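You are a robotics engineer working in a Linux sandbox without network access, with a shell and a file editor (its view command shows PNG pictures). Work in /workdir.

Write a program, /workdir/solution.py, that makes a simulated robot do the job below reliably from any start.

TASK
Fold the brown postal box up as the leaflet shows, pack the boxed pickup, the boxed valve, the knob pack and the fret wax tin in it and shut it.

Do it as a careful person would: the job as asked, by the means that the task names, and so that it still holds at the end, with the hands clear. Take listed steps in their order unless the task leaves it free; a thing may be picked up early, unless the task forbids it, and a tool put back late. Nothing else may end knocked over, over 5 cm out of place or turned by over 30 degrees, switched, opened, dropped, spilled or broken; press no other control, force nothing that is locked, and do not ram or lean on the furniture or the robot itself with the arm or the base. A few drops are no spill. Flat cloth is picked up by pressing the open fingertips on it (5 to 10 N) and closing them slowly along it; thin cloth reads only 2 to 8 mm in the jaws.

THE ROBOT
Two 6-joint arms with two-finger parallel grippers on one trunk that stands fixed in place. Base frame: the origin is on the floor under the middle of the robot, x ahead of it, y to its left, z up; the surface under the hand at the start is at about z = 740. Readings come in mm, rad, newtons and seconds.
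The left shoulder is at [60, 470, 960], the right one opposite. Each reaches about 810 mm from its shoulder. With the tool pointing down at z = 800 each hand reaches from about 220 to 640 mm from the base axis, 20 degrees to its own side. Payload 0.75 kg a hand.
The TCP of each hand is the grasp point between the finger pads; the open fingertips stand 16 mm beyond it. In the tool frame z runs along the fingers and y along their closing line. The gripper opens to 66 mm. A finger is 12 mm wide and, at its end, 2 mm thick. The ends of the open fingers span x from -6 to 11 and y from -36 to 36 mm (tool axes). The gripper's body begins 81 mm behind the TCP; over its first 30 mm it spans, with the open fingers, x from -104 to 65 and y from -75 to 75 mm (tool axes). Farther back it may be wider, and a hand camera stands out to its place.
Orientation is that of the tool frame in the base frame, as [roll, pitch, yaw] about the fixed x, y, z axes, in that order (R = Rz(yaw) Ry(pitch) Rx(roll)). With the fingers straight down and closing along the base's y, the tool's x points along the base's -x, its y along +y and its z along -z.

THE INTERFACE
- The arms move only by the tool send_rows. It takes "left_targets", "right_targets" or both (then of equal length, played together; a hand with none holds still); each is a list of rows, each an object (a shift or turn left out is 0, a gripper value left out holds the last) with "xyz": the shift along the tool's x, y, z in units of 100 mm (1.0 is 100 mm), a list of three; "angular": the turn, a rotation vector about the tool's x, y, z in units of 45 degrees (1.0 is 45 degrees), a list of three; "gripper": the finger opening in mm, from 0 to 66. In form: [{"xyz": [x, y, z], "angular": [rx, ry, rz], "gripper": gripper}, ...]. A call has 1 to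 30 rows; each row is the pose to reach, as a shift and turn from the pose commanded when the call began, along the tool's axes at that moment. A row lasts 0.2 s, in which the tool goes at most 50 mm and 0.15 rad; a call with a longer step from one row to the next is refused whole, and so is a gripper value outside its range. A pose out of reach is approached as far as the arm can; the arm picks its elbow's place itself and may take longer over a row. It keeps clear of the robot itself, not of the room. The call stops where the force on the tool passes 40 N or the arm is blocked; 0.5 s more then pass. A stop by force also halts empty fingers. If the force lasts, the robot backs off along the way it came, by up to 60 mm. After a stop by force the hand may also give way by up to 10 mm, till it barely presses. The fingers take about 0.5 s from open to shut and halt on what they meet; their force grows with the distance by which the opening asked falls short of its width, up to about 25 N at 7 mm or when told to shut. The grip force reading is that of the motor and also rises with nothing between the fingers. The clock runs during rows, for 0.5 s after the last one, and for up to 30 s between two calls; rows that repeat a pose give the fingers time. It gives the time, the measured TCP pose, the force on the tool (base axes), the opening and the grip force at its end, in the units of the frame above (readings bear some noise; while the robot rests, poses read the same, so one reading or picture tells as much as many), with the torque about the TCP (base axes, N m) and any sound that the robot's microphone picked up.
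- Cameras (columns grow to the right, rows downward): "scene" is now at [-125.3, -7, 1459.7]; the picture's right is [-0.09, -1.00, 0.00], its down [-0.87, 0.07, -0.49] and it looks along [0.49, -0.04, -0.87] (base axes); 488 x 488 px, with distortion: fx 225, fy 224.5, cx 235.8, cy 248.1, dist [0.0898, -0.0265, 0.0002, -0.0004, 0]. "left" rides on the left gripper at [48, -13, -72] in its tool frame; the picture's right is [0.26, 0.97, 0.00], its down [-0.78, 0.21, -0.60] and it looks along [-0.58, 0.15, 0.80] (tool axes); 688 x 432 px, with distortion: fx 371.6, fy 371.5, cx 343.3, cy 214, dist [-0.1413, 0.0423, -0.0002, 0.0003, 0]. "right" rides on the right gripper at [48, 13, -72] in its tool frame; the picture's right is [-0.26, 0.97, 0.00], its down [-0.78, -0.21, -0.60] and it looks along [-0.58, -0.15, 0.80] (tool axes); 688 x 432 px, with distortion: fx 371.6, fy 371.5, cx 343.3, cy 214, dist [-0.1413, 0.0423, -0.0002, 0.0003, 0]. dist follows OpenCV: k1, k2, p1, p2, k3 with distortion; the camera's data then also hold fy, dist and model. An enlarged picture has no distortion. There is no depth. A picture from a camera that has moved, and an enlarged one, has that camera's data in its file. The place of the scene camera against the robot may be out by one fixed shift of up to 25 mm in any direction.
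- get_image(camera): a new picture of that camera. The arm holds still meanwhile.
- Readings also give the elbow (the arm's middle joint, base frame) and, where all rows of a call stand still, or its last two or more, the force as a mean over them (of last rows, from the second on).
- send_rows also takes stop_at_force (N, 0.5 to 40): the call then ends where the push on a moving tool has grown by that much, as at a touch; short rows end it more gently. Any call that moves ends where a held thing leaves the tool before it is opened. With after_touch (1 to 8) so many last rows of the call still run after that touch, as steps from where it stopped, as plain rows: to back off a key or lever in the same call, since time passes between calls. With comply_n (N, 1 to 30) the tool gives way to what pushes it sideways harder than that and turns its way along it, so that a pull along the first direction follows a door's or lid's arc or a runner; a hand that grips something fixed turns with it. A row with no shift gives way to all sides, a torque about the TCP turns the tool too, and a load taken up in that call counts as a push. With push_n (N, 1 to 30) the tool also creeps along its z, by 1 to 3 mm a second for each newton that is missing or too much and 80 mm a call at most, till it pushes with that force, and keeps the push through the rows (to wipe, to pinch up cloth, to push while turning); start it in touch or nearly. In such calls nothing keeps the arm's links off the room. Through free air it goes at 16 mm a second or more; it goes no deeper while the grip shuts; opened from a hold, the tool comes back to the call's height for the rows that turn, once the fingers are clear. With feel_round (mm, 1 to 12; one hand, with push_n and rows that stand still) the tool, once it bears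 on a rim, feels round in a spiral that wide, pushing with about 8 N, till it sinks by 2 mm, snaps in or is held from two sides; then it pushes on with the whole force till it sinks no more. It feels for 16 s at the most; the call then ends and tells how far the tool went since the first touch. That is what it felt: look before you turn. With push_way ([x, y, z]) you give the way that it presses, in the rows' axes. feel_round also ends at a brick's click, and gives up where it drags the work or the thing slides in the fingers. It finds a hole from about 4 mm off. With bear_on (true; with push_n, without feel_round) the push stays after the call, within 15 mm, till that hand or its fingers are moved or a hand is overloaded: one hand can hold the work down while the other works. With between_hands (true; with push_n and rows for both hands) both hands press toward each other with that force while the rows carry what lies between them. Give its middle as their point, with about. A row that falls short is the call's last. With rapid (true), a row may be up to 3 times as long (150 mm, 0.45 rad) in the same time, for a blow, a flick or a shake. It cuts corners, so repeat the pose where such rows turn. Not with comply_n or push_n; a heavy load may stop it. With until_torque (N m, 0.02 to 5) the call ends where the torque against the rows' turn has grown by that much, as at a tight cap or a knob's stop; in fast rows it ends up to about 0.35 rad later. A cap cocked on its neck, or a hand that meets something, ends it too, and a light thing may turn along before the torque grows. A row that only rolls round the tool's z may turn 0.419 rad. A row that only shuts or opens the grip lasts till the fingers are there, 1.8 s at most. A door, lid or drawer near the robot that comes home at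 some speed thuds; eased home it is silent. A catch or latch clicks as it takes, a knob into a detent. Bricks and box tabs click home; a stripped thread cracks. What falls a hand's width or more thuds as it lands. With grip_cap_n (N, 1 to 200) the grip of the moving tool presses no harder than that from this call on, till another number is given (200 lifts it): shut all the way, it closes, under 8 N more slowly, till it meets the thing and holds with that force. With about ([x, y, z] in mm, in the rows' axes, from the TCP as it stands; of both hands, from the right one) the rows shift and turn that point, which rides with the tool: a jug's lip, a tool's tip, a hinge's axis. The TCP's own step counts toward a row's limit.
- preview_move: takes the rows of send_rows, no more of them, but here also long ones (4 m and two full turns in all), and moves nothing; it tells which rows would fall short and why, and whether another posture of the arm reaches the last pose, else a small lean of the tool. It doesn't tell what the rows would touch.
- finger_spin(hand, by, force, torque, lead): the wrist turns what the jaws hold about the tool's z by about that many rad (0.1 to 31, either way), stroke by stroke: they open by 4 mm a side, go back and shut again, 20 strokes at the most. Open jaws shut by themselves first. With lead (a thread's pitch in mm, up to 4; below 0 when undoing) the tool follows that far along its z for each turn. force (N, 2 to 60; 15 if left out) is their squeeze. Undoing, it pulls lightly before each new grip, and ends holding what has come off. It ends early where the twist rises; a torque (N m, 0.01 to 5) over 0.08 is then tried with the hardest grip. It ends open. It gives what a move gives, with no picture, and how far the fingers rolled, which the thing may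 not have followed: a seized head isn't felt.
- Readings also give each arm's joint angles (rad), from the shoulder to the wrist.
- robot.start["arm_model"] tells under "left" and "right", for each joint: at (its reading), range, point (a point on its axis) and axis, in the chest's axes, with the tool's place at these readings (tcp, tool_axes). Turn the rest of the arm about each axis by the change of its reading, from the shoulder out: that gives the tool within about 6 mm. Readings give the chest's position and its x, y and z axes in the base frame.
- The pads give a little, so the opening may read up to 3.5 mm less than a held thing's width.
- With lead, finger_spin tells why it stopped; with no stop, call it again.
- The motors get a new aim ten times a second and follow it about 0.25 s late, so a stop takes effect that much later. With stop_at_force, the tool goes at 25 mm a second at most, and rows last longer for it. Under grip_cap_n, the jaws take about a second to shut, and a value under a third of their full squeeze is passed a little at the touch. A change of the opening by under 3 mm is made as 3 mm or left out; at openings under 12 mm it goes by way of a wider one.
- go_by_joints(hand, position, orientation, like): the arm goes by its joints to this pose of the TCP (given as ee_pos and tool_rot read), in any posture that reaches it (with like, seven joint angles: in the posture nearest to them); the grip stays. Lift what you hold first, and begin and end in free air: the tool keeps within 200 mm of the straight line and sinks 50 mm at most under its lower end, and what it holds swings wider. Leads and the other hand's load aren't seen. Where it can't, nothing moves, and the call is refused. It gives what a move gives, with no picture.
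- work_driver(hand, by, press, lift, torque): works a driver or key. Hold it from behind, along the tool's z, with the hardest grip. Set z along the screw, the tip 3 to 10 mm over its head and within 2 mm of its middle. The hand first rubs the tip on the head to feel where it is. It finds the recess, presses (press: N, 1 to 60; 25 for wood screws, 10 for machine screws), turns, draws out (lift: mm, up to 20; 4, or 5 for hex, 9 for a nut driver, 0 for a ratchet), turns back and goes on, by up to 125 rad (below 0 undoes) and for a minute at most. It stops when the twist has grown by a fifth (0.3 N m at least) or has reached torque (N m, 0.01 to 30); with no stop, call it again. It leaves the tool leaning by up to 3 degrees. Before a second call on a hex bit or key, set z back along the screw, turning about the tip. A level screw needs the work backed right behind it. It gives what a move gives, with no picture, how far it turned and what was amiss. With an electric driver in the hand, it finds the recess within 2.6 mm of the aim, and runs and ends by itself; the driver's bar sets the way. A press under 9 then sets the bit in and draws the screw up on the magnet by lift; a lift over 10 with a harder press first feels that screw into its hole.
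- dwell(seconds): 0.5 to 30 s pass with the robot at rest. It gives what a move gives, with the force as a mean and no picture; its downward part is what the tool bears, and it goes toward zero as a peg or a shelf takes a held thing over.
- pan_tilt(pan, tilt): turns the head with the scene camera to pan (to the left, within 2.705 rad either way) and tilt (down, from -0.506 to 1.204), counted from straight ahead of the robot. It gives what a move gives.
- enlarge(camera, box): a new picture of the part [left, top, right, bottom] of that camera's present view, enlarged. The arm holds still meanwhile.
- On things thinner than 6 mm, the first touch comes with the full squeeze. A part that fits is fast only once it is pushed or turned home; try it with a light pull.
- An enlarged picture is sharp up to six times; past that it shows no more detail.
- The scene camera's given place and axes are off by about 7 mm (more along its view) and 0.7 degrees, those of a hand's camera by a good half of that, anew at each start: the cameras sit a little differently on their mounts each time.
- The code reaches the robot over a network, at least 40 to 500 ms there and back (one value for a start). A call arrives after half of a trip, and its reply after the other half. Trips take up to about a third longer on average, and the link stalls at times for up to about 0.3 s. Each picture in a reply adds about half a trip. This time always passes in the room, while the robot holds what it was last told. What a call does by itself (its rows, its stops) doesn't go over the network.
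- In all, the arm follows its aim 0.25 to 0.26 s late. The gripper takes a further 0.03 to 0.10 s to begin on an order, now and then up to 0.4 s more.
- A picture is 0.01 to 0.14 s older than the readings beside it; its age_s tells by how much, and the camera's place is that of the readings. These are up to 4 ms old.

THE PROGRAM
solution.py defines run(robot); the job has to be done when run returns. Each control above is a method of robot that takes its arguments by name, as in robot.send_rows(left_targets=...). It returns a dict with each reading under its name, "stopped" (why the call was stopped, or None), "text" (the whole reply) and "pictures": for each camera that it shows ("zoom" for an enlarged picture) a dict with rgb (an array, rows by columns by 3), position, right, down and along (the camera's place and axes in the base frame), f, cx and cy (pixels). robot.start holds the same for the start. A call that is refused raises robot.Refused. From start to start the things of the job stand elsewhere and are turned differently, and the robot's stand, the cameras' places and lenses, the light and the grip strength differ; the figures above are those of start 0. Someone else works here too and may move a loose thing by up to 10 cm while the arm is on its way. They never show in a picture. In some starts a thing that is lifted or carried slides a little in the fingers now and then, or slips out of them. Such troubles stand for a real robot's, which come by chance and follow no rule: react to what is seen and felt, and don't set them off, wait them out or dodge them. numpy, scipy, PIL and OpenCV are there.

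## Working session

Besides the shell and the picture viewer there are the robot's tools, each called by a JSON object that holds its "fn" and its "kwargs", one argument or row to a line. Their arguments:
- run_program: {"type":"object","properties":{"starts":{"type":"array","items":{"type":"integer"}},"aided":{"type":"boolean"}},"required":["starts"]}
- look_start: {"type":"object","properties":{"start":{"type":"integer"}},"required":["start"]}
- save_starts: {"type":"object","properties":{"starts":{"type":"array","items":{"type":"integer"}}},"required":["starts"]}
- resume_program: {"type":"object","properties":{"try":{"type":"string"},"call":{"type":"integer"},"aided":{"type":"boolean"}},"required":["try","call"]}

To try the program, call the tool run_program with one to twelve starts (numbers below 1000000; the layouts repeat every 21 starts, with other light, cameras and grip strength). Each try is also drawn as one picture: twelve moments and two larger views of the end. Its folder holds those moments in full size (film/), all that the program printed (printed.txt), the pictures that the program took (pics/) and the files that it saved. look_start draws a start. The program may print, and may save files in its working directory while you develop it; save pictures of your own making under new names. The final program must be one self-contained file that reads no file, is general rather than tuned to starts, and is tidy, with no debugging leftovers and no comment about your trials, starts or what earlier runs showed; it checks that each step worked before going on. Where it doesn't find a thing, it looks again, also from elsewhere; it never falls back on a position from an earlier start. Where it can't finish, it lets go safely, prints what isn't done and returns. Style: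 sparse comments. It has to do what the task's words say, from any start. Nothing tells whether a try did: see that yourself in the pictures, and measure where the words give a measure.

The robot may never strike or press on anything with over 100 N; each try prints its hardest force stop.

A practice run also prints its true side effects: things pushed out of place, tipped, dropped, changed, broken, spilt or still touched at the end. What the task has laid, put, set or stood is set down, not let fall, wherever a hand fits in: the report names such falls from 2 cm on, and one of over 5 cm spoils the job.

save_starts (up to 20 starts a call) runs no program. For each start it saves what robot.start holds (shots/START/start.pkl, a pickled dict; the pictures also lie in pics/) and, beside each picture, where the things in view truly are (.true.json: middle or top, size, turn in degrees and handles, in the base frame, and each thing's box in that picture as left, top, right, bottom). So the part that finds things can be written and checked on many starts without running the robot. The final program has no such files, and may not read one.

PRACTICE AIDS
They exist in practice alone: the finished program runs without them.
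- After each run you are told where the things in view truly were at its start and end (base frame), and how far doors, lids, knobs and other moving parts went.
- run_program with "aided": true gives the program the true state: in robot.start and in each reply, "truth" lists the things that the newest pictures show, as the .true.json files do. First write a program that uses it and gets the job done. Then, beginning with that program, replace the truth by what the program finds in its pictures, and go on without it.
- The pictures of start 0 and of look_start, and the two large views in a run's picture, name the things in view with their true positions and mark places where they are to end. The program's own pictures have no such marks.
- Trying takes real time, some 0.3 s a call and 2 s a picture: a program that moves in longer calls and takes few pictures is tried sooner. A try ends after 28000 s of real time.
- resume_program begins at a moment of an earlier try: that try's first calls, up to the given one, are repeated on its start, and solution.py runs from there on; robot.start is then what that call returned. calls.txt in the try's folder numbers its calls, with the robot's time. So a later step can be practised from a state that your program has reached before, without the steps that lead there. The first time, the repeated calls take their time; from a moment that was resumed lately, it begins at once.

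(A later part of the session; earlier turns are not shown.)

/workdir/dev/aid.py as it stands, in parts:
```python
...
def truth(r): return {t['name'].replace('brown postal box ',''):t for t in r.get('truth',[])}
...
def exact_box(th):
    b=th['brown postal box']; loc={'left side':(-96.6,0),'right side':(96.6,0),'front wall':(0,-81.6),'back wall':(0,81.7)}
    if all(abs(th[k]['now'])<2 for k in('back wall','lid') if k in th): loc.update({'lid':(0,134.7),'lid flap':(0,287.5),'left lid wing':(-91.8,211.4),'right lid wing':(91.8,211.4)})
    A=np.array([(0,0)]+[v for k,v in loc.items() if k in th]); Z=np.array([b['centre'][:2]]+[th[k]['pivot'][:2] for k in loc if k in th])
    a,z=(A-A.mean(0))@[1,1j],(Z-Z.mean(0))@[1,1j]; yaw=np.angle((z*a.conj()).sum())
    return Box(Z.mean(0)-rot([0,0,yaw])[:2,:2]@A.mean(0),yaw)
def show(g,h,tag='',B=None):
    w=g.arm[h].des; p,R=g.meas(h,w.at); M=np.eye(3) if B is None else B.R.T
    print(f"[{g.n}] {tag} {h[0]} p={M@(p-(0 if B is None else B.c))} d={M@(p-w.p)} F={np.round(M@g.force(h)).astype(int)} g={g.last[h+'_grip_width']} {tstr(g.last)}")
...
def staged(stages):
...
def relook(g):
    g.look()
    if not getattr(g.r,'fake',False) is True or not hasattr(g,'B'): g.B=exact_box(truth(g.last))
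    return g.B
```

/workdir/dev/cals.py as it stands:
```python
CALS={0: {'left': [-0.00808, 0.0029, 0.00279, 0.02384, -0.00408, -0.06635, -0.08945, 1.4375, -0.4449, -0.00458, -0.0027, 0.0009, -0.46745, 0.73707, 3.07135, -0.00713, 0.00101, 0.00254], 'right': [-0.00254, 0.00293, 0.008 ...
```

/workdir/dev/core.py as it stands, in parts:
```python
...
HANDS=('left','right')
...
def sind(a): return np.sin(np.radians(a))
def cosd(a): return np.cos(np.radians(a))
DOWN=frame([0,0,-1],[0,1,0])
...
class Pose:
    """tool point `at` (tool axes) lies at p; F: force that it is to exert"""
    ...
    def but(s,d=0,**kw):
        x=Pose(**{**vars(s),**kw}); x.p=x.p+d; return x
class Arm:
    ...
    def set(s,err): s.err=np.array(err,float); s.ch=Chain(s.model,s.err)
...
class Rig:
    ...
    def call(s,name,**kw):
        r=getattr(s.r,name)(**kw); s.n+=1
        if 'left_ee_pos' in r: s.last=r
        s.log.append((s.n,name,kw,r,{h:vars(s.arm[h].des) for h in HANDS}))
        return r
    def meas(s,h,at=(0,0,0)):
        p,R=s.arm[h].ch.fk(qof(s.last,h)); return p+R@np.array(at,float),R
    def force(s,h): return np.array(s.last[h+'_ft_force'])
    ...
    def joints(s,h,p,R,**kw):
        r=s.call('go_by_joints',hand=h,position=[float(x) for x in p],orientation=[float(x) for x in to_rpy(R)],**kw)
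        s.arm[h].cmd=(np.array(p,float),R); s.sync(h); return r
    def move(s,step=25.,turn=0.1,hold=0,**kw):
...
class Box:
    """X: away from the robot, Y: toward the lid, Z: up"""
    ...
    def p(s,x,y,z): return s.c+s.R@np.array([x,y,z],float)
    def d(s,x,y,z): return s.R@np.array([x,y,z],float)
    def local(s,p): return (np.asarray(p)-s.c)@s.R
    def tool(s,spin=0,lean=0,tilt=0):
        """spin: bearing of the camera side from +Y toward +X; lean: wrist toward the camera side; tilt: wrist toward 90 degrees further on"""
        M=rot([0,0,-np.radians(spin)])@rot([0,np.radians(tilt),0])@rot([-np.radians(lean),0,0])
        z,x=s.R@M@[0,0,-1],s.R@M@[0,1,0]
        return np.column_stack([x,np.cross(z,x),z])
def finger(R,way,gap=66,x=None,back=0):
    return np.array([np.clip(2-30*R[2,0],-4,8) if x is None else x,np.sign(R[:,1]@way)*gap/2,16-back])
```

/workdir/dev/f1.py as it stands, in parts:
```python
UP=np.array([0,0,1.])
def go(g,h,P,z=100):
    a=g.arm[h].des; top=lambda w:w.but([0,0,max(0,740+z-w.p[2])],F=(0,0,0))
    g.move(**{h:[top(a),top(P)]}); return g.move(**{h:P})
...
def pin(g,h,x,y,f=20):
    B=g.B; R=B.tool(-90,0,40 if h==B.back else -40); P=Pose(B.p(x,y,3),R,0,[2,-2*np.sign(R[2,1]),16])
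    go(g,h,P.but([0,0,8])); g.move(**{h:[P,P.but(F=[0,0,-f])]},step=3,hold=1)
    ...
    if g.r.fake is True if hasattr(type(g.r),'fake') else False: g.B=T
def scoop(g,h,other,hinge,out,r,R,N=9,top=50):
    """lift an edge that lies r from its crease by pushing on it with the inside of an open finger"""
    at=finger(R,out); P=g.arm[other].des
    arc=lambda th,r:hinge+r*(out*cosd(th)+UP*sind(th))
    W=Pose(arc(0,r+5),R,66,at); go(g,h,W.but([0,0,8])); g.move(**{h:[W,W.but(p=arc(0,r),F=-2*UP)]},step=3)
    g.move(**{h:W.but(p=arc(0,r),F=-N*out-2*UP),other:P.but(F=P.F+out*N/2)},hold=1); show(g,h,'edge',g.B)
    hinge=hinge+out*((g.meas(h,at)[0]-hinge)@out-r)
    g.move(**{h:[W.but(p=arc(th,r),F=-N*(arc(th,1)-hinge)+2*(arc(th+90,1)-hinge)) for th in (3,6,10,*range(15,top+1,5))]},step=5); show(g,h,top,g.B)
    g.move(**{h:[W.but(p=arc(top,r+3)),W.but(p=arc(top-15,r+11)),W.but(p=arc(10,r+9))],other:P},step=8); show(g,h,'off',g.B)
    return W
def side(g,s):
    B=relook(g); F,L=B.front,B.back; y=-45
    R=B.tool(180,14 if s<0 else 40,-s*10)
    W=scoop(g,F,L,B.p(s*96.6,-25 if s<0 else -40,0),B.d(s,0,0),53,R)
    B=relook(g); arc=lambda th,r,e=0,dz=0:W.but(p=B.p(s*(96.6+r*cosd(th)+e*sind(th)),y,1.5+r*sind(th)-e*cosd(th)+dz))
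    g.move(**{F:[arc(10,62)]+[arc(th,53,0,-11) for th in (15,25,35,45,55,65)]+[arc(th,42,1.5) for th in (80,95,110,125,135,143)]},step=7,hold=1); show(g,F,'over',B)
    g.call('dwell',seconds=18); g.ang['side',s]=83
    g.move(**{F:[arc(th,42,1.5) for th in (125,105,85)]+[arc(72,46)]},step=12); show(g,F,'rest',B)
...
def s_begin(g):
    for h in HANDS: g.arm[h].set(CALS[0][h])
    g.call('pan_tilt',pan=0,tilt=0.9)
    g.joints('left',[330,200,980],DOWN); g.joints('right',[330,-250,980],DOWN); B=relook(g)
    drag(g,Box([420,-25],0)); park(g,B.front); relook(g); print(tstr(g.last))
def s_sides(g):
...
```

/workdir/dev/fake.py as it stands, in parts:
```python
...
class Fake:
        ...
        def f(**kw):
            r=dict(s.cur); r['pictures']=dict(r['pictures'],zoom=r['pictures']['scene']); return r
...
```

{"fn": "run_program", "kwargs": {
  "starts": [0],
  "aided": true
}}

```text
start 0: the program ran to its end; ended at 284 s after 85 calls; force stops 0; side effects: none; picture: runs/015_start0/film.png
truly, at the start (base frame, mm): brown postal box middle [436.0, -85.0, 741.0], turned 2.0 degrees; boxed pickup middle [492.0, -532.0, 752.0], turned 61.0 degrees; brown postal box inside top [436.0, -83.0, 743.0], turned 2.0 degrees; boxed valve middle [292.0, -380.0, 753.0], turned 47.0 degrees; knob pack middle [282.0, 264.0, 751.0], turned 91.0 degrees; fret wax tin middle [428.0, 317.0, 750.0], turned -113.0 degrees; brown postal box left lid wing middle [316.0, 125.0, 741.0], turned to 0.0 degrees (shut 90.0, open 0.0); brown postal box left back ear middle [309.0, 18.0, 741.0], turned to 0.0 degrees (shut 90.0, open 0.0); brown postal box lid middle [428.0, 126.0, 741.0], turned to 0.0 degrees (shut 90.0, open 0.0); brown postal box back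 wall middle [432.0, 23.0, 741.0], turned to -0.0 degrees (shut 90.0, open 0.0); brown postal box inner wall middle [443.0, -252.0, 741.0], turned to -0.0 degrees (shut 90.0, open 0.0); brown postal box wall top middle [442.0, -223.0, 741.0], turned to -0.0 degrees (shut 90.0, open 0.0); brown postal box lid flap middle [424.0, 225.0, 741.0], turned to 0.0 degrees (shut 90.0, open 0.0); brown postal box left side middle [313.0, -90.0, 741.0], turned to 0.0 degrees (shut 90.0, open 0.0); brown postal box front wall middle [440.0, -193.0, 741.0], turned to -0.0 degrees (shut 90.0, open 0.0); brown postal box right lid wing middle [540.0, 134.0, 741.0], turned to 0.0 degrees (shut 90.0, open 0.0)
truly, at the end (base frame, mm): brown postal box middle [423.0, -34.0, 741.0], turned -1.0 degrees; boxed pickup middle [492.0, -532.0, 752.0], turned 61.0 degrees; brown postal box inside top [423.0, -32.0, 743.0], turned -1.0 degrees; boxed valve middle [292.0, -380.0, 753.0], turned 47.0 degrees; knob pack middle [281.0, 266.0, 751.0], turned 92.0 degrees; fret wax tin middle [428.0, 324.0, 750.0], turned -112.0 degrees; brown postal box lid middle [425.0, 178.0, 742.0], turned to -0.0 degrees (shut 90.0, open 0.0); brown postal box inner wall middle [421.0, -201.0, 742.0], turned to -0.0 degrees (shut 90.0, open 0.0); brown postal box wall top middle [421.0, -172.0, 742.0], turned to -0.0 degrees (shut 90.0, open 0.0); brown postal box lid flap middle [426.0, 276.0, 742.0], turned to 0.1 degrees (shut 90.0, open 0.0); brown postal box back wall middle [424.0, 75.0, 742.0], turned to 0.0 degrees (shut 90.0, open 0.0); brown postal box front wall middle [421.0, -142.0, 742.0], turned to 0.2 degrees (shut 90.0, open 0.0); brown postal box left lid wing middle [313.0, 182.0, 742.0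], turned to 0.1 degrees (shut 90.0, open 0.0); brown postal box right lid wing middle [538.0, 180.0, 742.0], turned to 0.1 degrees (shut 90.0, open 0.0); brown postal box left back ear middle [301.0, 75.0, 742.0], turned to 0.0 degrees (shut 90.0, open 0.0); brown postal box left front ear middle [298.0, -140.0, 742.0], turned to -0.0 degrees (shut 90.0, open 0.0)
truly, parts that move: brown postal box left lid wing turns from 90 (shut) to 0 (open) degrees: 0 at the start, 0 to 0.1 on the way, 0.1 at the end; brown postal box left back ear turns from 90 (shut) to 0 (open) degrees: 0 at the start, 0 to 0.1 on the way, 0 at the end; brown postal box lid turns from 90 (shut) to 0 (open) degrees: 0 at the start, -0.3 to 0 on the way, -0 at the end; brown postal box back wall turns from 90 (shut) to 0 (open) degrees: -0 at the start, -0 to 0.3 on the way, 0 at the end; brown postal box inner wall turns from 90 (shut) to 0 (open) degrees: -0 at the start, -0 to -0 on the way, -0 at the end; brown postal box wall top turns from 90 (shut) to 0 (open) degrees: -0 at the start, -0 to -0 on the way, -0 at the end; brown postal box lid flap turns from 90 (shut) to 0 (open) degrees: 0 at the start, 0 to 0.1 on the way, 0.1 at the end; brown postal box left side turns from 90 (shut) to 0 (open) degrees: 0 at the start, 0 to 0.9 on the way, 0.9 at the end
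== stage 0 s_begin call 0
box=425,-33,741,1,0 
== stage 1 s_sides call 12
[21] edge r p=[-147.8  -25.2    1.1] d=[ 1.8 -0.2  1.1] F=[-15  -9   8] g=65.9 box=425,-33,741,1,0 
[22] 50 r p=[-117.2  -30.5   36.7] d=[11.7 -5.5 -3.9] F=[ 0  0 -5] g=65.9 box=427,-33,741,2,0 
[23] off r p=[-155.5  -25.2    9.8] d=[ 0.3 -0.2 -1. ] F=[1 1 3] g=65.9 box=427,-33,741,2,0 Ls=1
[25] over r p=[-64.  -43.9  26.8] d=[-0.1  1.1 -1.2] F=[-5 -5  2] g=65.9 box=427,-33,741,2,0 Ls=1
[27] rest r p=[-110.3  -46.3   44.3] d=[ 0.5 -1.3 -0.9] F=[ 6  6 -4] g=65.9 box=427,-33,741,2,0 Ls=1
[34] edge r p=[149.3 -42.1   1.4] d=[-0.3 -2.1  1.4] F=[17  1 -3] g=65.9 box=427,-33,741,2,0 Ls=1
[35] 50 r p=[108.3 -35.2  21.4] d=[-22.    4.8 -19.2] F=[12  6 -5] g=65.9 box=423,-34,741,-1,0 Ls=1 Rs=1
[36] off r p=[155.8 -40.3   7.9] d=[-1.5 -0.3 -2.9] F=[-13  -7   3] g=65.9 box=423,-34,741,-1,0 Ls=1 Rs=1
[38] over r p=[ 63.5 -45.1  26.1] d=[-0.5 -0.1 -1.9] F=[ 8  5 -5] g=65.9 box=422,-34,741,-1,0 Ls=1 Rs=2
[40] rest r p=[110.  -45.7  42.9] d=[-0.8 -0.7 -2.3] F=[-9 -5  1] g=65.9 box=422,-34,741,-1,0 Ls=1 Rs=2
== stage 2 s_front_ears call 40
[44] pinch r p=[ 90.7 -43.8  24.8] d=[-0.7 -0.8 -3.1] F=[-10  -6   2] g=17.9 box=423,-34,741,-1,0 Ls=1 Rs=2
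[46] rest r p=[ 84.8 -74.7  26. ] d=[-0.3 -1.4 -2.8] F=[-9 -7  2] g=60.8 box=423,-34,741,-1,0 Ls=1 Rs=2
[51] pinch r p=[-91.3 -43.8  26. ] d=[ 0.1 -0.8 -1.9] F=[ 3  5 -2] g=17.9 box=423,-34,741,-1,0 Ls=1 Rs=2
[53] rest r p=[-85.6 -75.5  27.8] d=[ 0.2 -0.9 -0.8] F=[ 4  6 -5] g=62.4 box=423,-34,741,-1,0 Ls=1 Rs=2
== stage 3 s_back_ears call 55
[68] pinch l p=[-90.9  43.6  27. ] d=[ 0.5  0.6 -0.9] F=[ 4 -6 -2] g=17.9 box=423,-34,741,-1,0 Ls=1 Rs=2
[70] rest l p=[-86.3  75.2  26.1] d=[-0.5  0.7 -2.4] F=[ 5 -8 -5] g=62.0 box=423,-34,741,-1,0 Ls=1 Rs=2
[75] pinch l p=[91.5 44.1 27.5] d=[ 0.1  1.1 -0.3] F=[-13  10   2] g=17.9 box=423,-34,741,-1,0 Ls=1 Rs=1
[77] rest l p=[84.8 73.8 25.5] d=[ 0.1  0.7 -3.6] F=[-5  3  1] g=62.4 box=423,-34,741,-1,0 Ls=1 Rs=1
box=423,-34,741,-1,0 
== stage 4 done call 85
```

```bash
cd /workdir; head -c 2500 runs/013_start0/printed.txt; echo; echo ------; head -c 1500 runs/014_start0/printed.txt; echo; grep -n "" dev/e8.py | head -50; grep -v "^$" runs/012_start0/printed.txt | head -30 | cut -c1-150
```

```text
[7] pin l p=[ 2.2 29.6  3.4] d=[ 2.2 -0.4  0.4] F=[ 5 -6 20] g=65.9 box=437,-86,741,2,0 
[12] edge r p=[-148.4  -38.2    1.2] d=[1.2 1.8 1.2] F=[-17  -8  13] g=65.9 box=437,-85,741,2,0 
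[13] 20 r p=[-146.   -39.5   13.1] d=[-0.8  0.5 -5. ] F=[-14   1  -7] g=65.9 box=437,-85,741,3,0 Ls=13
[14] 35 r p=[-141.6  -39.8   25.2] d=[-2.8  0.2 -5.2] F=[-14  -1  -4] g=65.9 box=437,-85,741,3,0 Ls=27
[15] 50 r p=[-131.2  -39.4   39. ] d=[-1.7  0.6 -1.6] F=[-14  -1   2] g=65.9 box=438,-84,741,3,0 Ls=46
[16] off r p=[-156.2  -40.1   10.8] d=[ 0.2 -0.1  0. ] F=[1 0 3] g=65.9 box=438,-84,741,3,0 Ls=19
[17] 65 r p=[-124.5  -39.2   36. ] d=[-6.7  0.8 -2. ] F=[-8 -2 -2] g=65.9 box=438,-84,741,3,0 Ls=54
[18] 90 r p=[-101.8  -38.4   40.9] d=[-4.5  1.6 -1.1] F=[-10  -5   4] g=65.9 box=438,-84,741,3,0 Ls=82
[20] rest r p=[-117.3  -40.    37.2] d=[-0.8 -0.  -1.6] F=[ 5  5 -5] g=65.9 box=438,-84,741,3,0 Ls=63
[21] 106 r p=[-90.  -38.8  39.3] d=[-4.2  1.2 -1.1] F=[-9 -5  4] g=65.9 box=438,-84,741,3,0 Ls=100
[22] rest r p=[-116.6  -41.3   36.2] d=[-0.1 -1.3 -2.6] F=[ 5  5 -4] g=65.9 box=438,-84,741,3,0 Ls=65
[28] edge r p=[149.3 -43.    1. ] d=[-0.3 -3.   1. ] F=[12  0 -4] g=65.9 box=437,-84,741,2,0 Ls=52
[29] 20 r p=[143.7 -45.6  15.6] d=[-2.3 -5.6 -2.5] F=[26  4 -3] g=65.9 box=435,-85,741,2,0 Ls=52 Rs=16
[30] 35 r p=[138.5 -45.3  29.1] d=[-1.2 -5.3 -1.3] F=[24  3 -1] g=65.9 box=434,-85,741,1,0 Ls=52 Rs=31
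[31] 50 r p=[129.6 -46.6  39.8] d=[-0.8 -6.6 -0.8] F=[20  1  1] g=65.9 box=434,-85,741,1,0 Ls=52 Rs=48
[32] off r p=[157.1 -41.9   7.5] d=[-0.2 -1.9 -3.3] F=[-14  -6   2] g=65.9 box=434,-85,741,1,0 Ls=52 Rs=20
[33] 65 r p=[120.8 -40.9  36.1] d=[ 2.1 -0.9 -2. ] F=[17  7 -4] g=65.9 box=434,-85,741,1,0 Ls=52 Rs=58
[34] 90 r p=[ 98.9 -40.8  43.5] d=[ 4.2 -0.8  1.5] F=[15  5 -3] g=65.9 box=434,-85,741,1,0 Ls=52 Rs=83
[36] rest r p=[114.7 -42.2  36.6] d=[ 0.8 -2.2 -2.3] F=[-9 -4  1] g=65.9 box=434,-85,741,1,0 Ls=52 Rs=64
[37] 106 r p=[ 87.7 -42.9  40.6] d=[ 4.5 -2.9  0.3] F=[14  5 -4] g=65.9 box=434,-85,741,1,0 Ls=52 Rs=101
[38] rest r p=[114.2 -42.3  36.3] d=[ 0.3 -2.3 -2.6] F=[-8 -3  1] g=65.9 box=434,-85,741,1,0 Ls=52 Rs=66
[43] ear r p=[ 53.1 -74.7  36.4] d=[-0.2 -0.4 -2.6] F=[-8 -5  2] g=0.0 box=434,-85,741,1,0 Ls=52 Rs=45 Rfe=-2
[44] rest r p=[ 56.  -95.6  86.2] d=[-0.6 -1.2 -2.8] F=[ 0  0 -5] g=0.0 box=434,-85,741,1,0 Ls=52 Rs=45 Rfe=-2
[47] ear r p=[-52.9 -74.2  38.4] d=[ 0.5 -0.  -0.6] F=[-5 -5  1] g=0.0 box=436,-84,741,2,0 Ls=63 Rs=45 Lfe=-2 Lbe=-1 fw=1 wt=1 iw=1
[48] rest r 
------
[7] pin l p=[ 1.1 44.6  2.7] d=[ 1.1 -0.4 -0.3] F=[ 7 -9 18] g=65.9 box=436,-85,741,2,0 
[12] edge r p=[-147.5  -39.2    1.5] d=[2.1 0.8 1.5] F=[-19  -8  11] g=65.9 box=437,-85,741,3,0 
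[13] 20 r p=[-145.5  -40.4   12.1] d=[-1.2 -0.4 -6.1] F=[-15  -1  -7] g=65.9 box=437,-84,741,3,0 Ls=11
[14] 35 r p=[-141.   -40.6   23.8] d=[-3.1 -0.6 -6.6] F=[-14  -1  -5] g=65.9 box=438,-84,741,3,0 Ls=25
[15] 50 r p=[-131.9  -40.    37.9] d=[-3.3 -0.  -2.7] F=[-14  -4   0] g=65.9 box=438,-84,741,3,0 Ls=43
[16] off r p=[-155.9  -39.8   11.1] d=[-0.3  0.2  0.3] F=[1 0 3] g=65.9 box=438,-84,741,3,0 Ls=18
[17] 65 r p=[-125.   -38.9   35.1] d=[-8.   1.1 -3. ] F=[-7 -1 -4] g=65.9 box=438,-84,741,3,0 Ls=53
[18] 100 r p=[-92.7 -37.8  41.9] d=[-3.8  2.2  0.2] F=[-9 -4  4] g=65.9 box=438,-84,741,3,0 Ls=93
[19] rest 0 r p=[-147.5  -40.2   30.1] d=[ 0.9 -0.2 -0.9] F=[ 4  5 -5] g=65.9 box=438,-84,741,3,0 Ls=46
[21] 100 r p=[-92.2 -38.5  40.8] d=[-3.4  1.5 -0.8] F=[-9 -5  5] g=65.9 box=438,-84,741,3,0 Ls=94
[22] rest 0 r p=[-148.1  -39.8   30.5] d=[ 0.3  0.2 -0.5] F=[ 5  4 -4] g=65.9 box=438,-84,741,3,0 Ls=48
[24] 100 r p=[-93.5 -38.8  40.4] d=[-4.6  1.2 -1.2] F=[-8 -5  3] g=65.9 box=438,-84,741,3,0 Ls=92
[25] rest 0 r p=[-148.1  -40.6   30.3] d=[ 0.2 -0.6 -0.7] F=[ 5  5 -4] g=65.9 box=438,-84,741,3,0 Ls=50
[27] 100 r p=[-92.9 -38.5  41.5] d=[-4.   1.5 -0.1] F=[-8 -3  3] g=65.9 box=438,-84,741,3,0 Ls=93
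[29] rest 10 r p=[-148.4  -40.2   30.4] d=[-0.  -0.2 -0.6] F=[ 5  4 -5] g=65.9 box=438,-84,741,3,0 Ls=5
1:def pin(g,B,h,x,y,R,f=20):
2:    P=Pose(B.p(x,y,3),R,66,finger(R,np.zeros(3)))
3:    g.transit(**{h:P.but([0,0,90])}); g.move(**{h:P.but([0,0,8])}); g.move(**{h:[P,P.but(F=[0,0,-f])]},step=3,hold=1)
4:    return P.but(F=[0,0,-f])
5:def unpin(g,h,up=90):
6:    P=g.arm[h].des.but(F=[0,0,0]); g.move(**{h:[P,P.but([0,0,8])]},step=4); g.move(**{h:P.but([0,0,up])})
7:def side(g,B,s,P,lean,over=106):
8:    F,L=B.front,B.back; y=-40; N=9
9:    R=B.tool(180,lean,-s*10); at=finger(R,B.d(s,0,0))
10:    arc=lambda th,r,dx=0,dz=0: B.p(s*(x0+r*cosd(th)+dx),y,r*sind(th)+dz); x0=96.6
11:    W=Pose(arc(0,58),R,66,at)
12:    g.transit(**{F:W.but([0,0,90])}); g.move(**{F:W.but([0,0,8])}); g.move(**{F:[W,W.but(p=arc(0,53),F=[0,0,-2])]},step=3)
13:    g.move(**{F:W.but(p=arc(0,53),F=B.d(-s*N,0,-2)),L:P.but(F=P.F+B.d(s*N/2,0,0))},hold=1); show(g,F,'edge',B)
14:    x0=s*B.local(g.meas(F,at)[0])[0]-53
15:    for ths in ((3,6,10,15,20),(25,30,35),(40,45,50)):
16:        g.move(**{F:[W.but(p=arc(th,53),F=B.d(-s*(N*cosd(th)+2*sind(th)),0,-N*sind(th)+2*cosd(th))) for th in ths]},step=5); show(g,F,ths[-1],B)
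17:    g.move(**{F:[W.but(p=arc(50,56)),W.but(p=arc(35,64)),W.but(p=arc(10,62))],L:P},step=8); show(g,F,'off',B)
18:    g.move(**{F:[W.but(p=arc(th,53,0,-10)) for th in (15,25,35,45,55,65)]},step=6); show(g,F,'65',B)
19:    x0=s*B.local(exact_box(truth(g.last)).c)[0]+96.6
20:    cur=65
21:    for th,t in over:
22:        g.move(**{F:[W.but(p=arc(a,42,1.5*sind(a),-1.5*cosd(a))) for a in np.arange(80,th+1,10)]},step=8,hold=1); show(g,F,th,B)
23:        if t: g.call('dwell',seconds=t)
24:        g.move(**{F:[W.but(p=arc(a,42,1.5)) for a in np.arange(th-10,60,-15)]+[W.but(p=arc(30,62))]},step=12); show(g,F,f'rest {t}',B)
25:        if t: g.call('dwell',seconds=20); show(g,F,'later',B)
26:        g.move(**{F:[W.but(p=arc(th,53,0,-10)) for th in (35,45,55,65)]},step=8)
27:    g.move(**{F:W.but(p=arc(62,44,0,60))})
28:@guarded
29:def run(robot,g):
30:    for h in HANDS: g.arm[h].set(CALS[0][h])
31:    B=exact_box(truth(robot.start)); F,L=B.front,B.back
32:    g.call('pan_tilt',pan=0,tilt=0.9)
33:    g.joints('left',[330,150,980],DOWN); g.joints('right',[330,-250,980],DOWN); g.look()
34:    P=pin(g,B,L,0,45,B.tool(0,40)); show(g,L,'pin',B)
35:    for s,lean,o in ((-1,20,[(100,0),(100,0),(100,0),(100,10),(100,30),(100,30),(130,0)]),(1,30,[(120,0),(140,0),(160,0),(170,0),(170,10)])):
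36:        g.look(); side(g,exact_box(truth(g.last)),s,P,lean,o)
37:    g.zoom(B.p(0,0,0),180)
[6]  l p=[ 0.7 10.  11.9] d=[ 0.7 -0.  -0.1] F=[-7  9  6] g=65.9 box=437,-86,741,2,0 
[7] 6 l p=[ 2.3  7.5 12.5] d=[ 2.3 -2.5  6.5] F=[-6  8  9] g=65.9 box=438,-89,741,2,0 
[8] 4 l p=[ 3.2  6.1 12.3] d=[ 3.2 -3.9  8.3] F=[-5  6 10] g=65.9 box=438,-89,741,2,0 
[9] 3 l p=[ 3.8  5.3 12.3] d=[ 3.8 -4.7  9.3] F=[-2  2  8] g=65.9 box=438,-89,741,2,0 
[10] 2 l p=[ 2.6  4.1 12.8] d=[ 2.6 -5.9 10.8] F=[-3  4 10] g=65.9 box=438,-89,741,2,0 
[11] 1 l p=[ 3.   4.  12.9] d=[ 3.  -6.  11.9] F=[-5  5  9] g=65.9 box=438,-89,741,2,0 
[12] 0 l p=[ 2.7  3.9 12.1] d=[ 2.7 -6.1 12.1] F=[-1  2 10] g=65.9 box=438,-89,741,2,0 
[13] -2 l p=[ 2.6  3.6 12.4] d=[ 2.6 -6.4 14.4] F=[-4  6 11] g=65.9 box=438,-89,741,2,0 
[14] 5 l p=[-0.2  6.8 12.4] d=[-0.2 -3.2  9.4] F=[ 8 -9  2] g=65.9 box=438,-89,741,2,0 
[15] 10 l p=[-0.8  7.6 11.8] d=[-0.8 -2.4  8.8] F=[  8 -11   6] g=65.9 box=438,-88,741,2,0 
[16] 15 l p=[-0.9  9.3 11.9] d=[-0.9 -0.7  8.9] F=[ 0 -1 10] g=65.9 box=437,-87,741,2,0 
[17] 20 l p=[-1.7 10.  11.3] d=[-1.7  0.   8.3] F=[  8 -10  12] g=65.9 box=437,-86,741,2,0 
[20]  r p=[-155.6   -8.4    9.4] d=[ 0.4  1.6 -0.6] F=[-2 -5  3] g=65.9 box=436,-86,741,2,0 
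[21] 3 r p=[-154.    -9.9    1.8] d=[ 0.   0.1 -1.2] F=[-4 -5  2] g=65.9 box=436,-86,741,2,0 
[22] 0 r p=[-152.7   -9.3    0.9] d=[1.3 0.7 0.9] F=[-5 -5  6] g=65.9 box=436,-86,741,2,0 
[23] edge r p=[-153.5   -9.5    0.4] d=[-3.8  0.5  0.4] F=[-7 -7 10] g=65.9 box=436,-86,741,2,0 
[24] 8 r p=[-148.9   -9.5    0.8] d=[0.8 0.5 0.8] F=[-14  -8   7] g=65.9 box=436,-85,741,2,0 
[24]  l p=[-2.7 11.1 11.3] d=[-2.7  1.1  8.3] F=[ 5  0 14] g=65.9 box=436,-85,741,2,0 
[27] 3 r p=[-148.9  -10.     0.8] d=[ 0.6 -0.  -1.9] F=[-8  1 -4] g=65.9 box=436,-85,741,2,0 
[28] 6 r p=[-148.5  -10.3    1.7] d=[ 0.8 -0.3 -3.9] F=[-8  1 -6] g=65.9 box=436,-85,741,2,0 Ls=1
[29] 10 r p=[-148.8   -9.9    5.3] d=[ 0.   0.1 -3.9] F=[-9  1 -7] g=65.9 box=436,-85,741,2,0 Ls=5
[30] 15 r p=[-148.1   -9.8    9.1] d=[-0.3  0.2 -4.6] F=[-9 -1 -7] g=65.9 box=436,-85,741,2,0 Ls=9
[31] 20 r p=[-147.5   -9.5   14.1] d=[-1.1  0.5 -4.1] F=[-7 -1 -7] g=65.9 box=436,-85,741,2,0 Ls=14
[32] 30 r p=[-135.9  -10.    26.9] d=[ 6.6 -0.   0.4] F=[ 0  0 -5] g=65.9 box=436,-85,741,2,0 
[35] 3 r p=[-152.9   -9.2    2.6] d=[ 1.1  0.8 -0.4] F=[-4 -5  3] g=65.9 box=436,-85,741,2,0 
[36] 0 r p=[-152.6   -8.9    0.5] d=[1.4 1.1 0.5] F=[-3 -4  4] g=65.9 box=436,-85,741,2,0 
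[37] edge r p=[-152.8   -8.4    0.8] d=[-3.1  1.6  0.8] F=[-7 -4  8] g=65.9 box=436,-85,741,2,0 
[38] 14 r p=[-149.    -9.6    0.8] d=[0.7 0.4 0.8] F=[-20  -8  10] g=65.9 box=435,-85,741,2,0 
[38]  l p=[-4.7 11.  12.2] d=[-5.   1.2  9.2] F=[ 5  1 15] g=65.9 box=435,-85,741,2,0 
[41] 3 r p=[-147.8  -10.1    1. ] d=[ 1.7 -0.1 -1.7] F=[-16  -2  -6] g=65.9 box=436,-85,741,2,0 
```

```bash
cd /workdir/dev; sed -n '1,/^def s_begin/p' f1.py | head -n -1 > f0.py; cat > g1.py <<'E'
def trial(g,s,N,down,tilt,lean,lift=(3,6,10,15,18),tang=2):
    B=g.B=exact_box(truth(g.last)); h,other=B.front,B.back; R=B.tool(180,lean,-s*tilt); out=B.d(s,0,0); hinge=B.p(s*96.6,-35,0); r=53
    at=finger(R,out); P=g.arm[other].des; arc=lambda th,r:hinge+r*(out*cosd(th)+UP*sind(th)); W=Pose(arc(0,r+5),R,66,at)
    if np.linalg.norm(g.arm[h].des.p-W.p)>40: go(g,h,W.but([0,0,8]))
    g.move(**{h:[W.but([0,0,8]),W,W.but(F=-down*UP)]},step=4); z0=B.local(g.meas(h,at)[0])[2]; f0=B.R.T@g.force(h)
    g.move(**{h:[W.but(p=arc(0,r),F=-down*UP),W.but(p=arc(0,r),F=-N*out-down*UP)],other:[P,P.but(F=P.F+out*N/2)]},step=3,hold=1)
    e=B.local(g.meas(h,at)[0]); f=B.R.T@g.force(h); hinge=hinge+out*((g.meas(h,at)[0]-hinge)@out-r)
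    g.move(**{h:[W.but(p=arc(th,r),F=-N*(arc(th,1)-hinge)+tang*(arc(th+90,1)-hinge)) for th in lift]},step=5)
    e2=B.local(g.meas(h,at)[0]); t=truth(g.last); B2=exact_box(t)
    print(f"s={s} N={N} dn={down} tilt={tilt} lean={lean} z0={z0:.1f} edge={abs(e[0])-149.7:.1f},{e[2]:.1f} f={f[0]:.0f},{f[2]:.0f} end={abs(e2[0])-149.7:.1f},{e2[2]:.1f} box={B.local(B2.c)[0]:.1f} ang={t['left side' if s<0 else 'right side']['now']:.0f}")
    g.move(**{h:[W.but(p=arc(12,r+4)),W.but(p=arc(8,r+7))],other:P},step=8)
def s_begin(g):
    for h in HANDS: g.arm[h].set(CALS[0][h])
    g.call('pan_tilt',pan=0,tilt=0.9)
    g.joints('left',[330,200,980],DOWN); g.joints('right',[330,-250,980],DOWN); B=relook(g); pin(g,B.back,0,50)
    for N in (9,5,13):
        for s,leans,tilts in ((-1,(0,14,24),(10,18)),(1,(30,40),(4,10,25))):
            for down in (2,6):
                for lean in leans:
                    for tilt in tilts: trial(g,s,N,down,tilt,lean)
run=staged([s_begin,done])
E
./b.sh core.py geo.py aid.py cals.py RES.py f0.py g1.py; sed -i "s/t\['left side' if s<0 else 'right side'\]\['now'\]/t.get('left side' if s<0 else 'right side',{'now':-9})['now']/" g1.py; ./b.sh core.py geo.py aid.py cals.py RES.py f0.py g1.py; python3 fake.py 0 2>&1 | grep -v "^s=" | cut -d' ' -f4- | sort | uniq -c
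```

```text
      1                              ~~~^^^^^^^^^^^^^^^^^^^^^^^^
      1  RES=None; os.chdir("/tmp"); run(Fake(int(sys.argv[1])))
      1  r=_aim(s,w); s.__dict__.setdefault('trace',[]).append((s.qd.copy(),w.grip)); return r
      1  r=_mv(s,*a,**kw); out={}; n=max(len(s.arm[h].trace) for h in HANDS)
      1 "/workdir/dev/fake.py", line 10, in _a
      1 "/workdir/dev/fake.py", line 15, in _m
      1 "/workdir/dev/fake.py", line 53, in <module>
      1 "<string>", line 110, in move
      1 "<string>", line 208, in run
      1 "<string>", line 226, in run
      1 "<string>", line 305, in trial
      1 "<string>", line 320, in s_begin
      1 "<string>", line 66, in aim
      1 call last):
      1 right [ 283.  -125.8  744. ] 4.1 [0.95, 0.43, 2.21, 2.38, 0.01, -3.05]
      1 s_begin call 0
      1 trial r.JUMP 0.29
      1 trial r.SING 0.12 r.JUMP 0.58
      1 trial r.SING 0.15
      2 trial r.SING 0.16
      1 trial r.rail-PLATE:22
      1 trial r.rail-PLATE:23 r.SING 0.19 r.JUMP 0.33
      2 trial r.rail-PLATE:24
      1 trial r.rail-PLATE:27
      1 trial r.rail-PLATE:28
      1 trial r.rail-PLATE:28 r.SING 0.19
      1 trial r.rail-PLATE:29 r.SING 0.19
```

```bash
cd /workdir/dev; sed -i "s/(-1,(0,14,24),(10,18))/(-1,(0,14),(4,10,18))/" g1.py; ./b.sh core.py geo.py aid.py cals.py RES.py f0.py g1.py; python3 fake.py 0 2>&1 | grep -v "^s=" | cut -d' ' -f4- | sort | uniq -c
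```

```text
      1                              ~~~^^^^^^^^^^^^^^^^^^^^^^^^
      1  RES=None; os.chdir("/tmp"); run(Fake(int(sys.argv[1])))
      1  r=_aim(s,w); s.__dict__.setdefault('trace',[]).append((s.qd.copy(),w.grip)); return r
      1  r=_mv(s,*a,**kw); out={}; n=max(len(s.arm[h].trace) for h in HANDS)
      1 "/workdir/dev/fake.py", line 10, in _a
      1 "/workdir/dev/fake.py", line 15, in _m
      1 "/workdir/dev/fake.py", line 53, in <module>
      1 "<string>", line 110, in move
      1 "<string>", line 208, in run
      1 "<string>", line 226, in run
      1 "<string>", line 305, in trial
      1 "<string>", line 320, in s_begin
      1 "<string>", line 66, in aim
      1 call last):
      1 right [ 592.9 -113.8  748.2] 34.4 [0.44, 1.22, 0.46, 0.58, 1.41, -1.17]
      1 s_begin call 0
      2 trial r.rail-PLATE:22
      2 trial r.rail-PLATE:23 r.SING 0.19 r.JUMP 0.33
      4 trial r.rail-PLATE:24
      2 trial r.rail-PLATE:27
      2 trial r.rail-PLATE:28
      2 trial r.rail-PLATE:28 r.SING 0.19
      2 trial r.rail-PLATE:29 r.SING 0.19
      1 trial r.rail-leaflet:0 r.fing-leaflet:8 r.REACH 1.16,0.71
      1 trial r.rail-leaflet:10 r.fing-leaflet:13
      1 trial r.rail-leaflet:14
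      1 trial r.rail-leaflet:15
      1 trial r.rail-leaflet:3 r.fing-leaflet:11 r.REACH 1.15,0.70
      1 trial r.rail-leaflet:5 r.fing-leaflet:13 r.REACH 1.16,0.71
      1 trial r.rail-leaflet:7 r.fing-leaflet:15 r.REACH 1.14,0.77
```

```bash
cd /workdir/dev; sed -i "s/(1,(30,40),(4,10,25))/(1,(32,42),(2,8,14))/; s/(-1,(0,14),(4,10,18))/(-1,(0,14),(2,8,14))/; s/B=relook(g); pin(g,B.back,0,50)/B=relook(g); drag(g,Box([422,-60],0)); park(g,B.front); B=relook(g); pin(g,B.back,0,50)/" g1.py; sed -i 's/B=g.B=exact_box(truth(g.last)); h,other/B=g.B=g.B if hasattr(type(g.r),"fake") else exact_box(truth(g.last)); h,other/' g1.py; ./b.sh core.py geo.py aid.py cals.py RES.py f0.py g1.py; python3 fake.py 0 2>&1 | grep -v "^s=" | cut -d' ' -f4- | sort | uniq -c
```

```text
      1 done call 315
      1 s_begin call 0
      6 trial r.REACH 1.14,0.77
      6 trial r.REACH 1.16,0.71
      2 trial r.REACH 1.17,0.72
     12 trial r.rail-PLATE:16
     12 trial r.rail-PLATE:17
      8 trial r.rail-PLATE:19
      4 trial r.rail-PLATE:21
     12 trial r.rail-PLATE:22
      9 trial r.rail-PLATE:23
     12 trial r.rail-PLATE:27
     12 trial r.rail-PLATE:28
      6 trial r.rail-leaflet:10
      6 trial r.rail-leaflet:11 r.REACH 1.17,0.72
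      2 trial r.rail-leaflet:12
      4 trial r.rail-leaflet:13 r.REACH 1.17,0.72
      6 trial r.rail-leaflet:14
      6 trial r.rail-leaflet:14 r.REACH 1.16,0.71
      6 trial r.rail-leaflet:7
      4 trial r.rail-leaflet:9
```

{"fn": "run_program", "kwargs": {
  "starts": [0],
  "aided": true
}}

```text
start 0: the program crashed; ended at 137 s after 75 calls; force stops 0; side effects: spares box is still touched; picture: runs/016_start0/film.png
truly, at the start (base frame, mm): brown postal box middle [436.0, -85.0, 741.0], turned 2.0 degrees; boxed pickup middle [492.0, -532.0, 752.0], turned 61.0 degrees; brown postal box inside top [436.0, -83.0, 743.0], turned 2.0 degrees; boxed valve middle [292.0, -380.0, 753.0], turned 47.0 degrees; knob pack middle [282.0, 264.0, 751.0], turned 91.0 degrees; fret wax tin middle [428.0, 317.0, 750.0], turned -113.0 degrees; brown postal box left lid wing middle [316.0, 125.0, 741.0], turned to 0.0 degrees (shut 90.0, open 0.0); brown postal box left back ear middle [309.0, 18.0, 741.0], turned to 0.0 degrees (shut 90.0, open 0.0); brown postal box lid middle [428.0, 126.0, 741.0], turned to 0.0 degrees (shut 90.0, open 0.0); brown postal box back wall middle [432.0, 23.0, 741.0], turned to -0.0 degrees (shut 90.0, open 0.0); brown postal box inner wall middle [443.0, -252.0, 741.0], turned to -0.0 degrees (shut 90.0, open 0.0); brown postal box wall top middle [442.0, -223.0, 741.0], turned to -0.0 degrees (shut 90.0, open 0.0); brown postal box lid flap middle [424.0, 225.0, 741.0], turned to 0.0 degrees (shut 90.0, open 0.0); brown postal box left side middle [313.0, -90.0, 741.0], turned to 0.0 degrees (shut 90.0, open 0.0); brown postal box front wall middle [440.0, -193.0, 741.0], turned to -0.0 degrees (shut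 90.0, open 0.0); brown postal box right lid wing middle [540.0, 134.0, 741.0], turned to 0.0 degrees (shut 90.0, open 0.0)
truly, at the end (base frame, mm): brown postal box middle [429.0, -63.0, 741.0], turned 2.0 degrees; boxed pickup middle [492.0, -532.0, 752.0], turned 61.0 degrees; brown postal box inside top [429.0, -62.0, 743.0], turned 2.0 degrees; boxed valve middle [292.0, -380.0, 753.0], turned 47.0 degrees; knob pack middle [282.0, 264.0, 751.0], turned 91.0 degrees; fret wax tin middle [428.0, 317.0, 750.0], turned -113.0 degrees; brown postal box right side middle [552.0, -58.0, 741.0], turned to 0.0 degrees (shut 90.0, open 0.0); brown postal box back wall middle [424.0, 45.0, 742.0], turned to 0.3 degrees (shut 90.0, open 0.0); brown postal box right front ear middle [556.0, -166.0, 742.0], turned to 0.0 degrees (shut 90.0, open 0.0); brown postal box left back ear middle [301.0, 39.0, 742.0], turned to 0.2 degrees (shut 90.0, open 0.0); brown postal box right back ear middle [547.0, 49.0, 742.0], turned to 0.2 degrees (shut 90.0, open 0.0); brown postal box left side middle [306.0, -69.0, 742.0], turned to 0.2 degrees (shut 90.0, open 0.0); brown postal box front wall middle [433.0, -172.0, 742.0], turned to 0.1 degrees (shut 90.0, open 0.0); brown postal box lid middle [419.0, 148.0, 742.0], turned to -0.3 degrees (shut 90.0, open 0.0); brown postal box wall top middle [435.0, -201.0, 742.0], turned to -0.0 degrees (shut 90.0, open 0.0); brown postal box inner wall middle [436.0, -231.0, 742.0], turned to -0.0 degrees (shut 90.0, open 0.0)
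truly, parts that move: brown postal box left lid wing turns from 90 (shut) to 0 (open) degrees: 0 at the start, 0 to 0.1 on the way, 0.1 at the end; brown postal box left back ear turns from 90 (shut) to 0 (open) degrees: 0 at the start, 0 to 0.2 on the way, 0.2 at the end; brown postal box lid turns from 90 (shut) to 0 (open) degrees: 0 at the start, -0.3 to 0 on the way, -0.3 at the end; brown postal box back wall turns from 90 (shut) to 0 (open) degrees: -0 at the start, -0 to 0.3 on the way, 0.3 at the end; brown postal box inner wall turns from 90 (shut) to 0 (open) degrees: -0 at the start, -0 to -0 on the way, -0 at the end; brown postal box wall top turns from 90 (shut) to 0 (open) degrees: -0 at the start, -0 to -0 on the way, -0 at the end; brown postal box lid flap turns from 90 (shut) to 0 (open) degrees: 0 at the start, 0 to 0.1 on the way, 0.1 at the end; brown postal box left side turns from 90 (shut) to 0 (open) degrees: 0 at the start, 0 to 11.4 on the way, 0.2 at the end
== stage 0 s_begin call 0
s=-1 N=9 dn=2 tilt=2 lean=0 z0=0.8 edge=-1.3,0.9 f=-13,10 end=-3.0,10.4 box=0.7 ang=10
s=-1 N=9 dn=2 tilt=8 lean=0 z0=0.8 edge=-1.6,0.5 f=-14,8 end=-3.0,10.4 box=0.4 ang=11
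s=-1 N=9 dn=2 tilt=14 lean=0 z0=0.7 edge=-2.3,1.4 f=-14,8 end=-3.2,10.2 box=0.6 ang=10
s=-1 N=9 dn=2 tilt=2 lean=14 z0=1.0 edge=-1.7,0.9 f=-16,10 end=-3.5,10.6 box=0.8 ang=10
s=-1 N=9 dn=2 tilt=8 lean=14 z0=1.0 edge=-1.4,1.0 f=-15,7 end=-3.8,11.4 box=0.7 ang=11
s=-1 N=9 dn=2 tilt=14 lean=14 z0=0.5 edge=-1.8,1.0 f=-15,8 end=-3.1,11.4 box=0.4 ang=10
s=-1 N=9 dn=6 tilt=2 lean=0 z0=0.5 edge=-1.7,0.6 f=-13,10 end=-3.7,10.0 box=0.8 ang=9
s=-1 N=9 dn=6 tilt=8 lean=0 z0=0.8 edge=-1.1,0.7 f=-15,11 end=-2.9,9.4 box=0.8 ang=10
s=-1 N=9 dn=6 tilt=14 lean=0 z0=0.4 edge=-1.4,0.8 f=-15,12 end=-2.6,10.8 box=0.0 ang=11
s=-1 N=9 dn=6 tilt=2 lean=14 z0=0.1 edge=-2.1,1.0 f=-19,12 end=-3.5,10.2 box=0.9 ang=10
s=-1 N=9 dn=6 tilt=8 lean=14 z0=0.8 edge=-1.2,1.0 f=-16,11 end=-3.9,10.0 box=0.3 ang=10
s=-1 N=9 dn=6 tilt=14 lean=14 z0=1.2 edge=-1.1,0.7 f=-13,12 end=-2.5,10.0 box=-0.1 ang=10
s=1 N=9 dn=2 tilt=2 lean=32 z0=1.2 edge=-0.3,1.8 f=25,-3 end=-5.9,11.8 box=-4.1 ang=11
s=1 N=9 dn=2 tilt=8 lean=32 z0=0.6 edge=-0.6,0.5 f=24,-2 end=-5.4,12.2 box=-3.4 ang=12
Traceback (most recent call last):
  File "solution.py", line 208, in run
    try: f(robot,g)
         ~^^^^^^^^^
  File "solution.py", line 226, in run
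    f(g)
    ~^^^
  File "solution.py", line 320, in s_begin
    for tilt in tilts: trial(g,s,N,down,tilt,lean)
                       ~~~~~^^^^^^^^^^^^^^^^^^^^^^
  File "solution.py", line 305, in trial
    g.move(**{h:[W.but([0,0,8]),W,W.but(F=-down*UP)]},step=4); z0=B.local(g.meas(h,at)[0])[2]; f0=B.R.T@g.force(h)
    ~~~~~~^^^^^^^^^^^^^^^^^^^^^^^^^^^^^^^^^^^^^^^^^^^^^^^^^^^
  File "solution.py", line 110, in move
    rows[h].append((*s.arm[h].aim(x),x.grip))
                     ~~~~~~~~~~~~^^^
  File "solution.py", line 66, in aim
    if e>3: raise RuntimeError(f'IK MISS {s.name} {w.p} {e:.1f} {np.round(q,2).tolist()}')
            ^^^^^^^^^^^^^^^^^^^^^^^^^^^^^^^^^^^^^^^^^^^^^^^^^^^^^^^^^^^^^^^^^^^^^^^^^^^^^^
RuntimeError: IK MISS right [584.6 -91.6 748. ] 17.6 [0.47, 1.22, 0.53, 0.62, 1.33, -1.19]
```

```bash
cd /workdir/dev; python3 - <<'E'
s=open('f0.py').read()
a=s.index('def scoop'); b=s.index('def side')
s=s[:a]+'''def scoop(g,h,other,hinge,out,r,R,N=9,tops=((3,6,10,15,20),(25,30,35),(40,45,50))):
    """lift an edge that lies r from its crease by pushing on it with the inside of an open finger"""
    at=finger(R,out); P=g.arm[other].des; arc=lambda th,r:hinge+r*(out*cosd(th)+UP*sind(th))
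    for attempt in range(4):
        W=Pose(arc(0,r+6),R,66,at); go(g,h,W.but([0,0,8]),100 if attempt==0 else 45); g.move(**{h:[W,W.but(F=-4*UP)]},step=4)
        g.move(**{h:[W.but(p=arc(0,r),F=-4*UP),W.but(p=arc(0,r),F=-N*out-4*UP)],other:[P,P.but(F=P.F+out*N/2)]},step=3,hold=1); show(g,h,'edge',g.B)
        hinge=hinge+out*((g.meas(h,at)[0]-hinge)@out-r)
        for ths in tops:
            g.move(**{h:[W.but(p=arc(th,r),F=-N*(arc(th,1)-hinge)+2*(arc(th+90,1)-hinge)) for th in ths]},step=5)
            d=g.meas(h,at)[0]-hinge; show(g,h,f'{ths[-1]} r={np.hypot(d@out,d[2]):.1f} a={np.degrees(np.arctan2(d[2],d@out)):.0f}',g.B)
            if np.hypot(d@out,d[2])<r-7: break
        else:
            top=tops[-1][-1]
            g.move(**{h:[W.but(p=arc(top,r+3)),W.but(p=arc(top-15,r+11)),W.but(p=arc(10,r+9))],other:P},step=8); show(g,h,'off',g.B)
            return W
        g.move(**{h:W.but(p=arc(40,r+10)),other:P})
    raise RuntimeError('scoop')
'''+s[b:]
s=s.replace('R=B.tool(180,14 if s<0 else 40,-s*10)','R=B.tool(180,14 if s<0 else 40,-s*(8 if s<0 else 4))').replace("B.d(s,0,0),53,R)","B.d(s,0,0),53,R,9 if s<0 else 7)")
open('f0.py','w').write(s)
t=open('f1.py').read(); t=t[t.index('def s_begin'):].replace('Box([420,-25],0)','Box([416,-30],0)')
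open('f1.py','w').write(t)
E
./b.sh core.py geo.py aid.py cals.py RES.py f0.py f1.py; python3 fake.py 0 2>&1 | tail -40
```

```text
== stage 0 s_begin call 0
box=436,-85,741,2,0 
== stage 1 s_sides call 12
  #19 scoop r.rail-PLATE:22
  #20 scoop r.rail-PLATE:21
  #21 scoop r.rail-PLATE:27
  #22 scoop r.rail-PLATE:27
  #25 scoop r.rail-PLATE:20
  #27 side r.rail-PLATE:20
  #29 side r.fing-side-1:-1
  #44 side r.fing-side1:-1
== stage 2 s_front_ears call 44
  #47 ear r.ROLL 2.82
  #48 ear r.fing-side1:-1 r.fing-ear1-1:-1 r.ROLL 2.82
  #50 ear r.fing-side1:-1 r.fing-ear1-1:-1
  #51 ear r.fing-side1:-1
  #55 ear r.fing-side-1:-1 r.fing-ear-1-1:-1
  #57 ear r.fing-side-1:-1 r.fing-ear-1-1:-1
  #58 ear r.fing-side-1:-1
== stage 3 s_back_ears call 59
  #72 ear l.fing-side-1:-1 l.fing-ear-11:-1
  #74 ear l.fing-side-1:-1 l.fing-ear-11:-1
  #75 ear l.fing-side-1:-1
  #77 ear l.ROLL 2.80
  #78 ear l.ROLL 2.86
  #79 ear l.fing-side1:-1 l.fing-ear11:-1 l.REACH 1.14,0.66 l.ROLL 2.87
  #81 ear l.fing-side1:-1 l.fing-ear11:-1 l.REACH 1.14,0.66
  #82 ear l.fing-side1:2
box=436,-85,741,2,0 
== stage 4 done call 89
```

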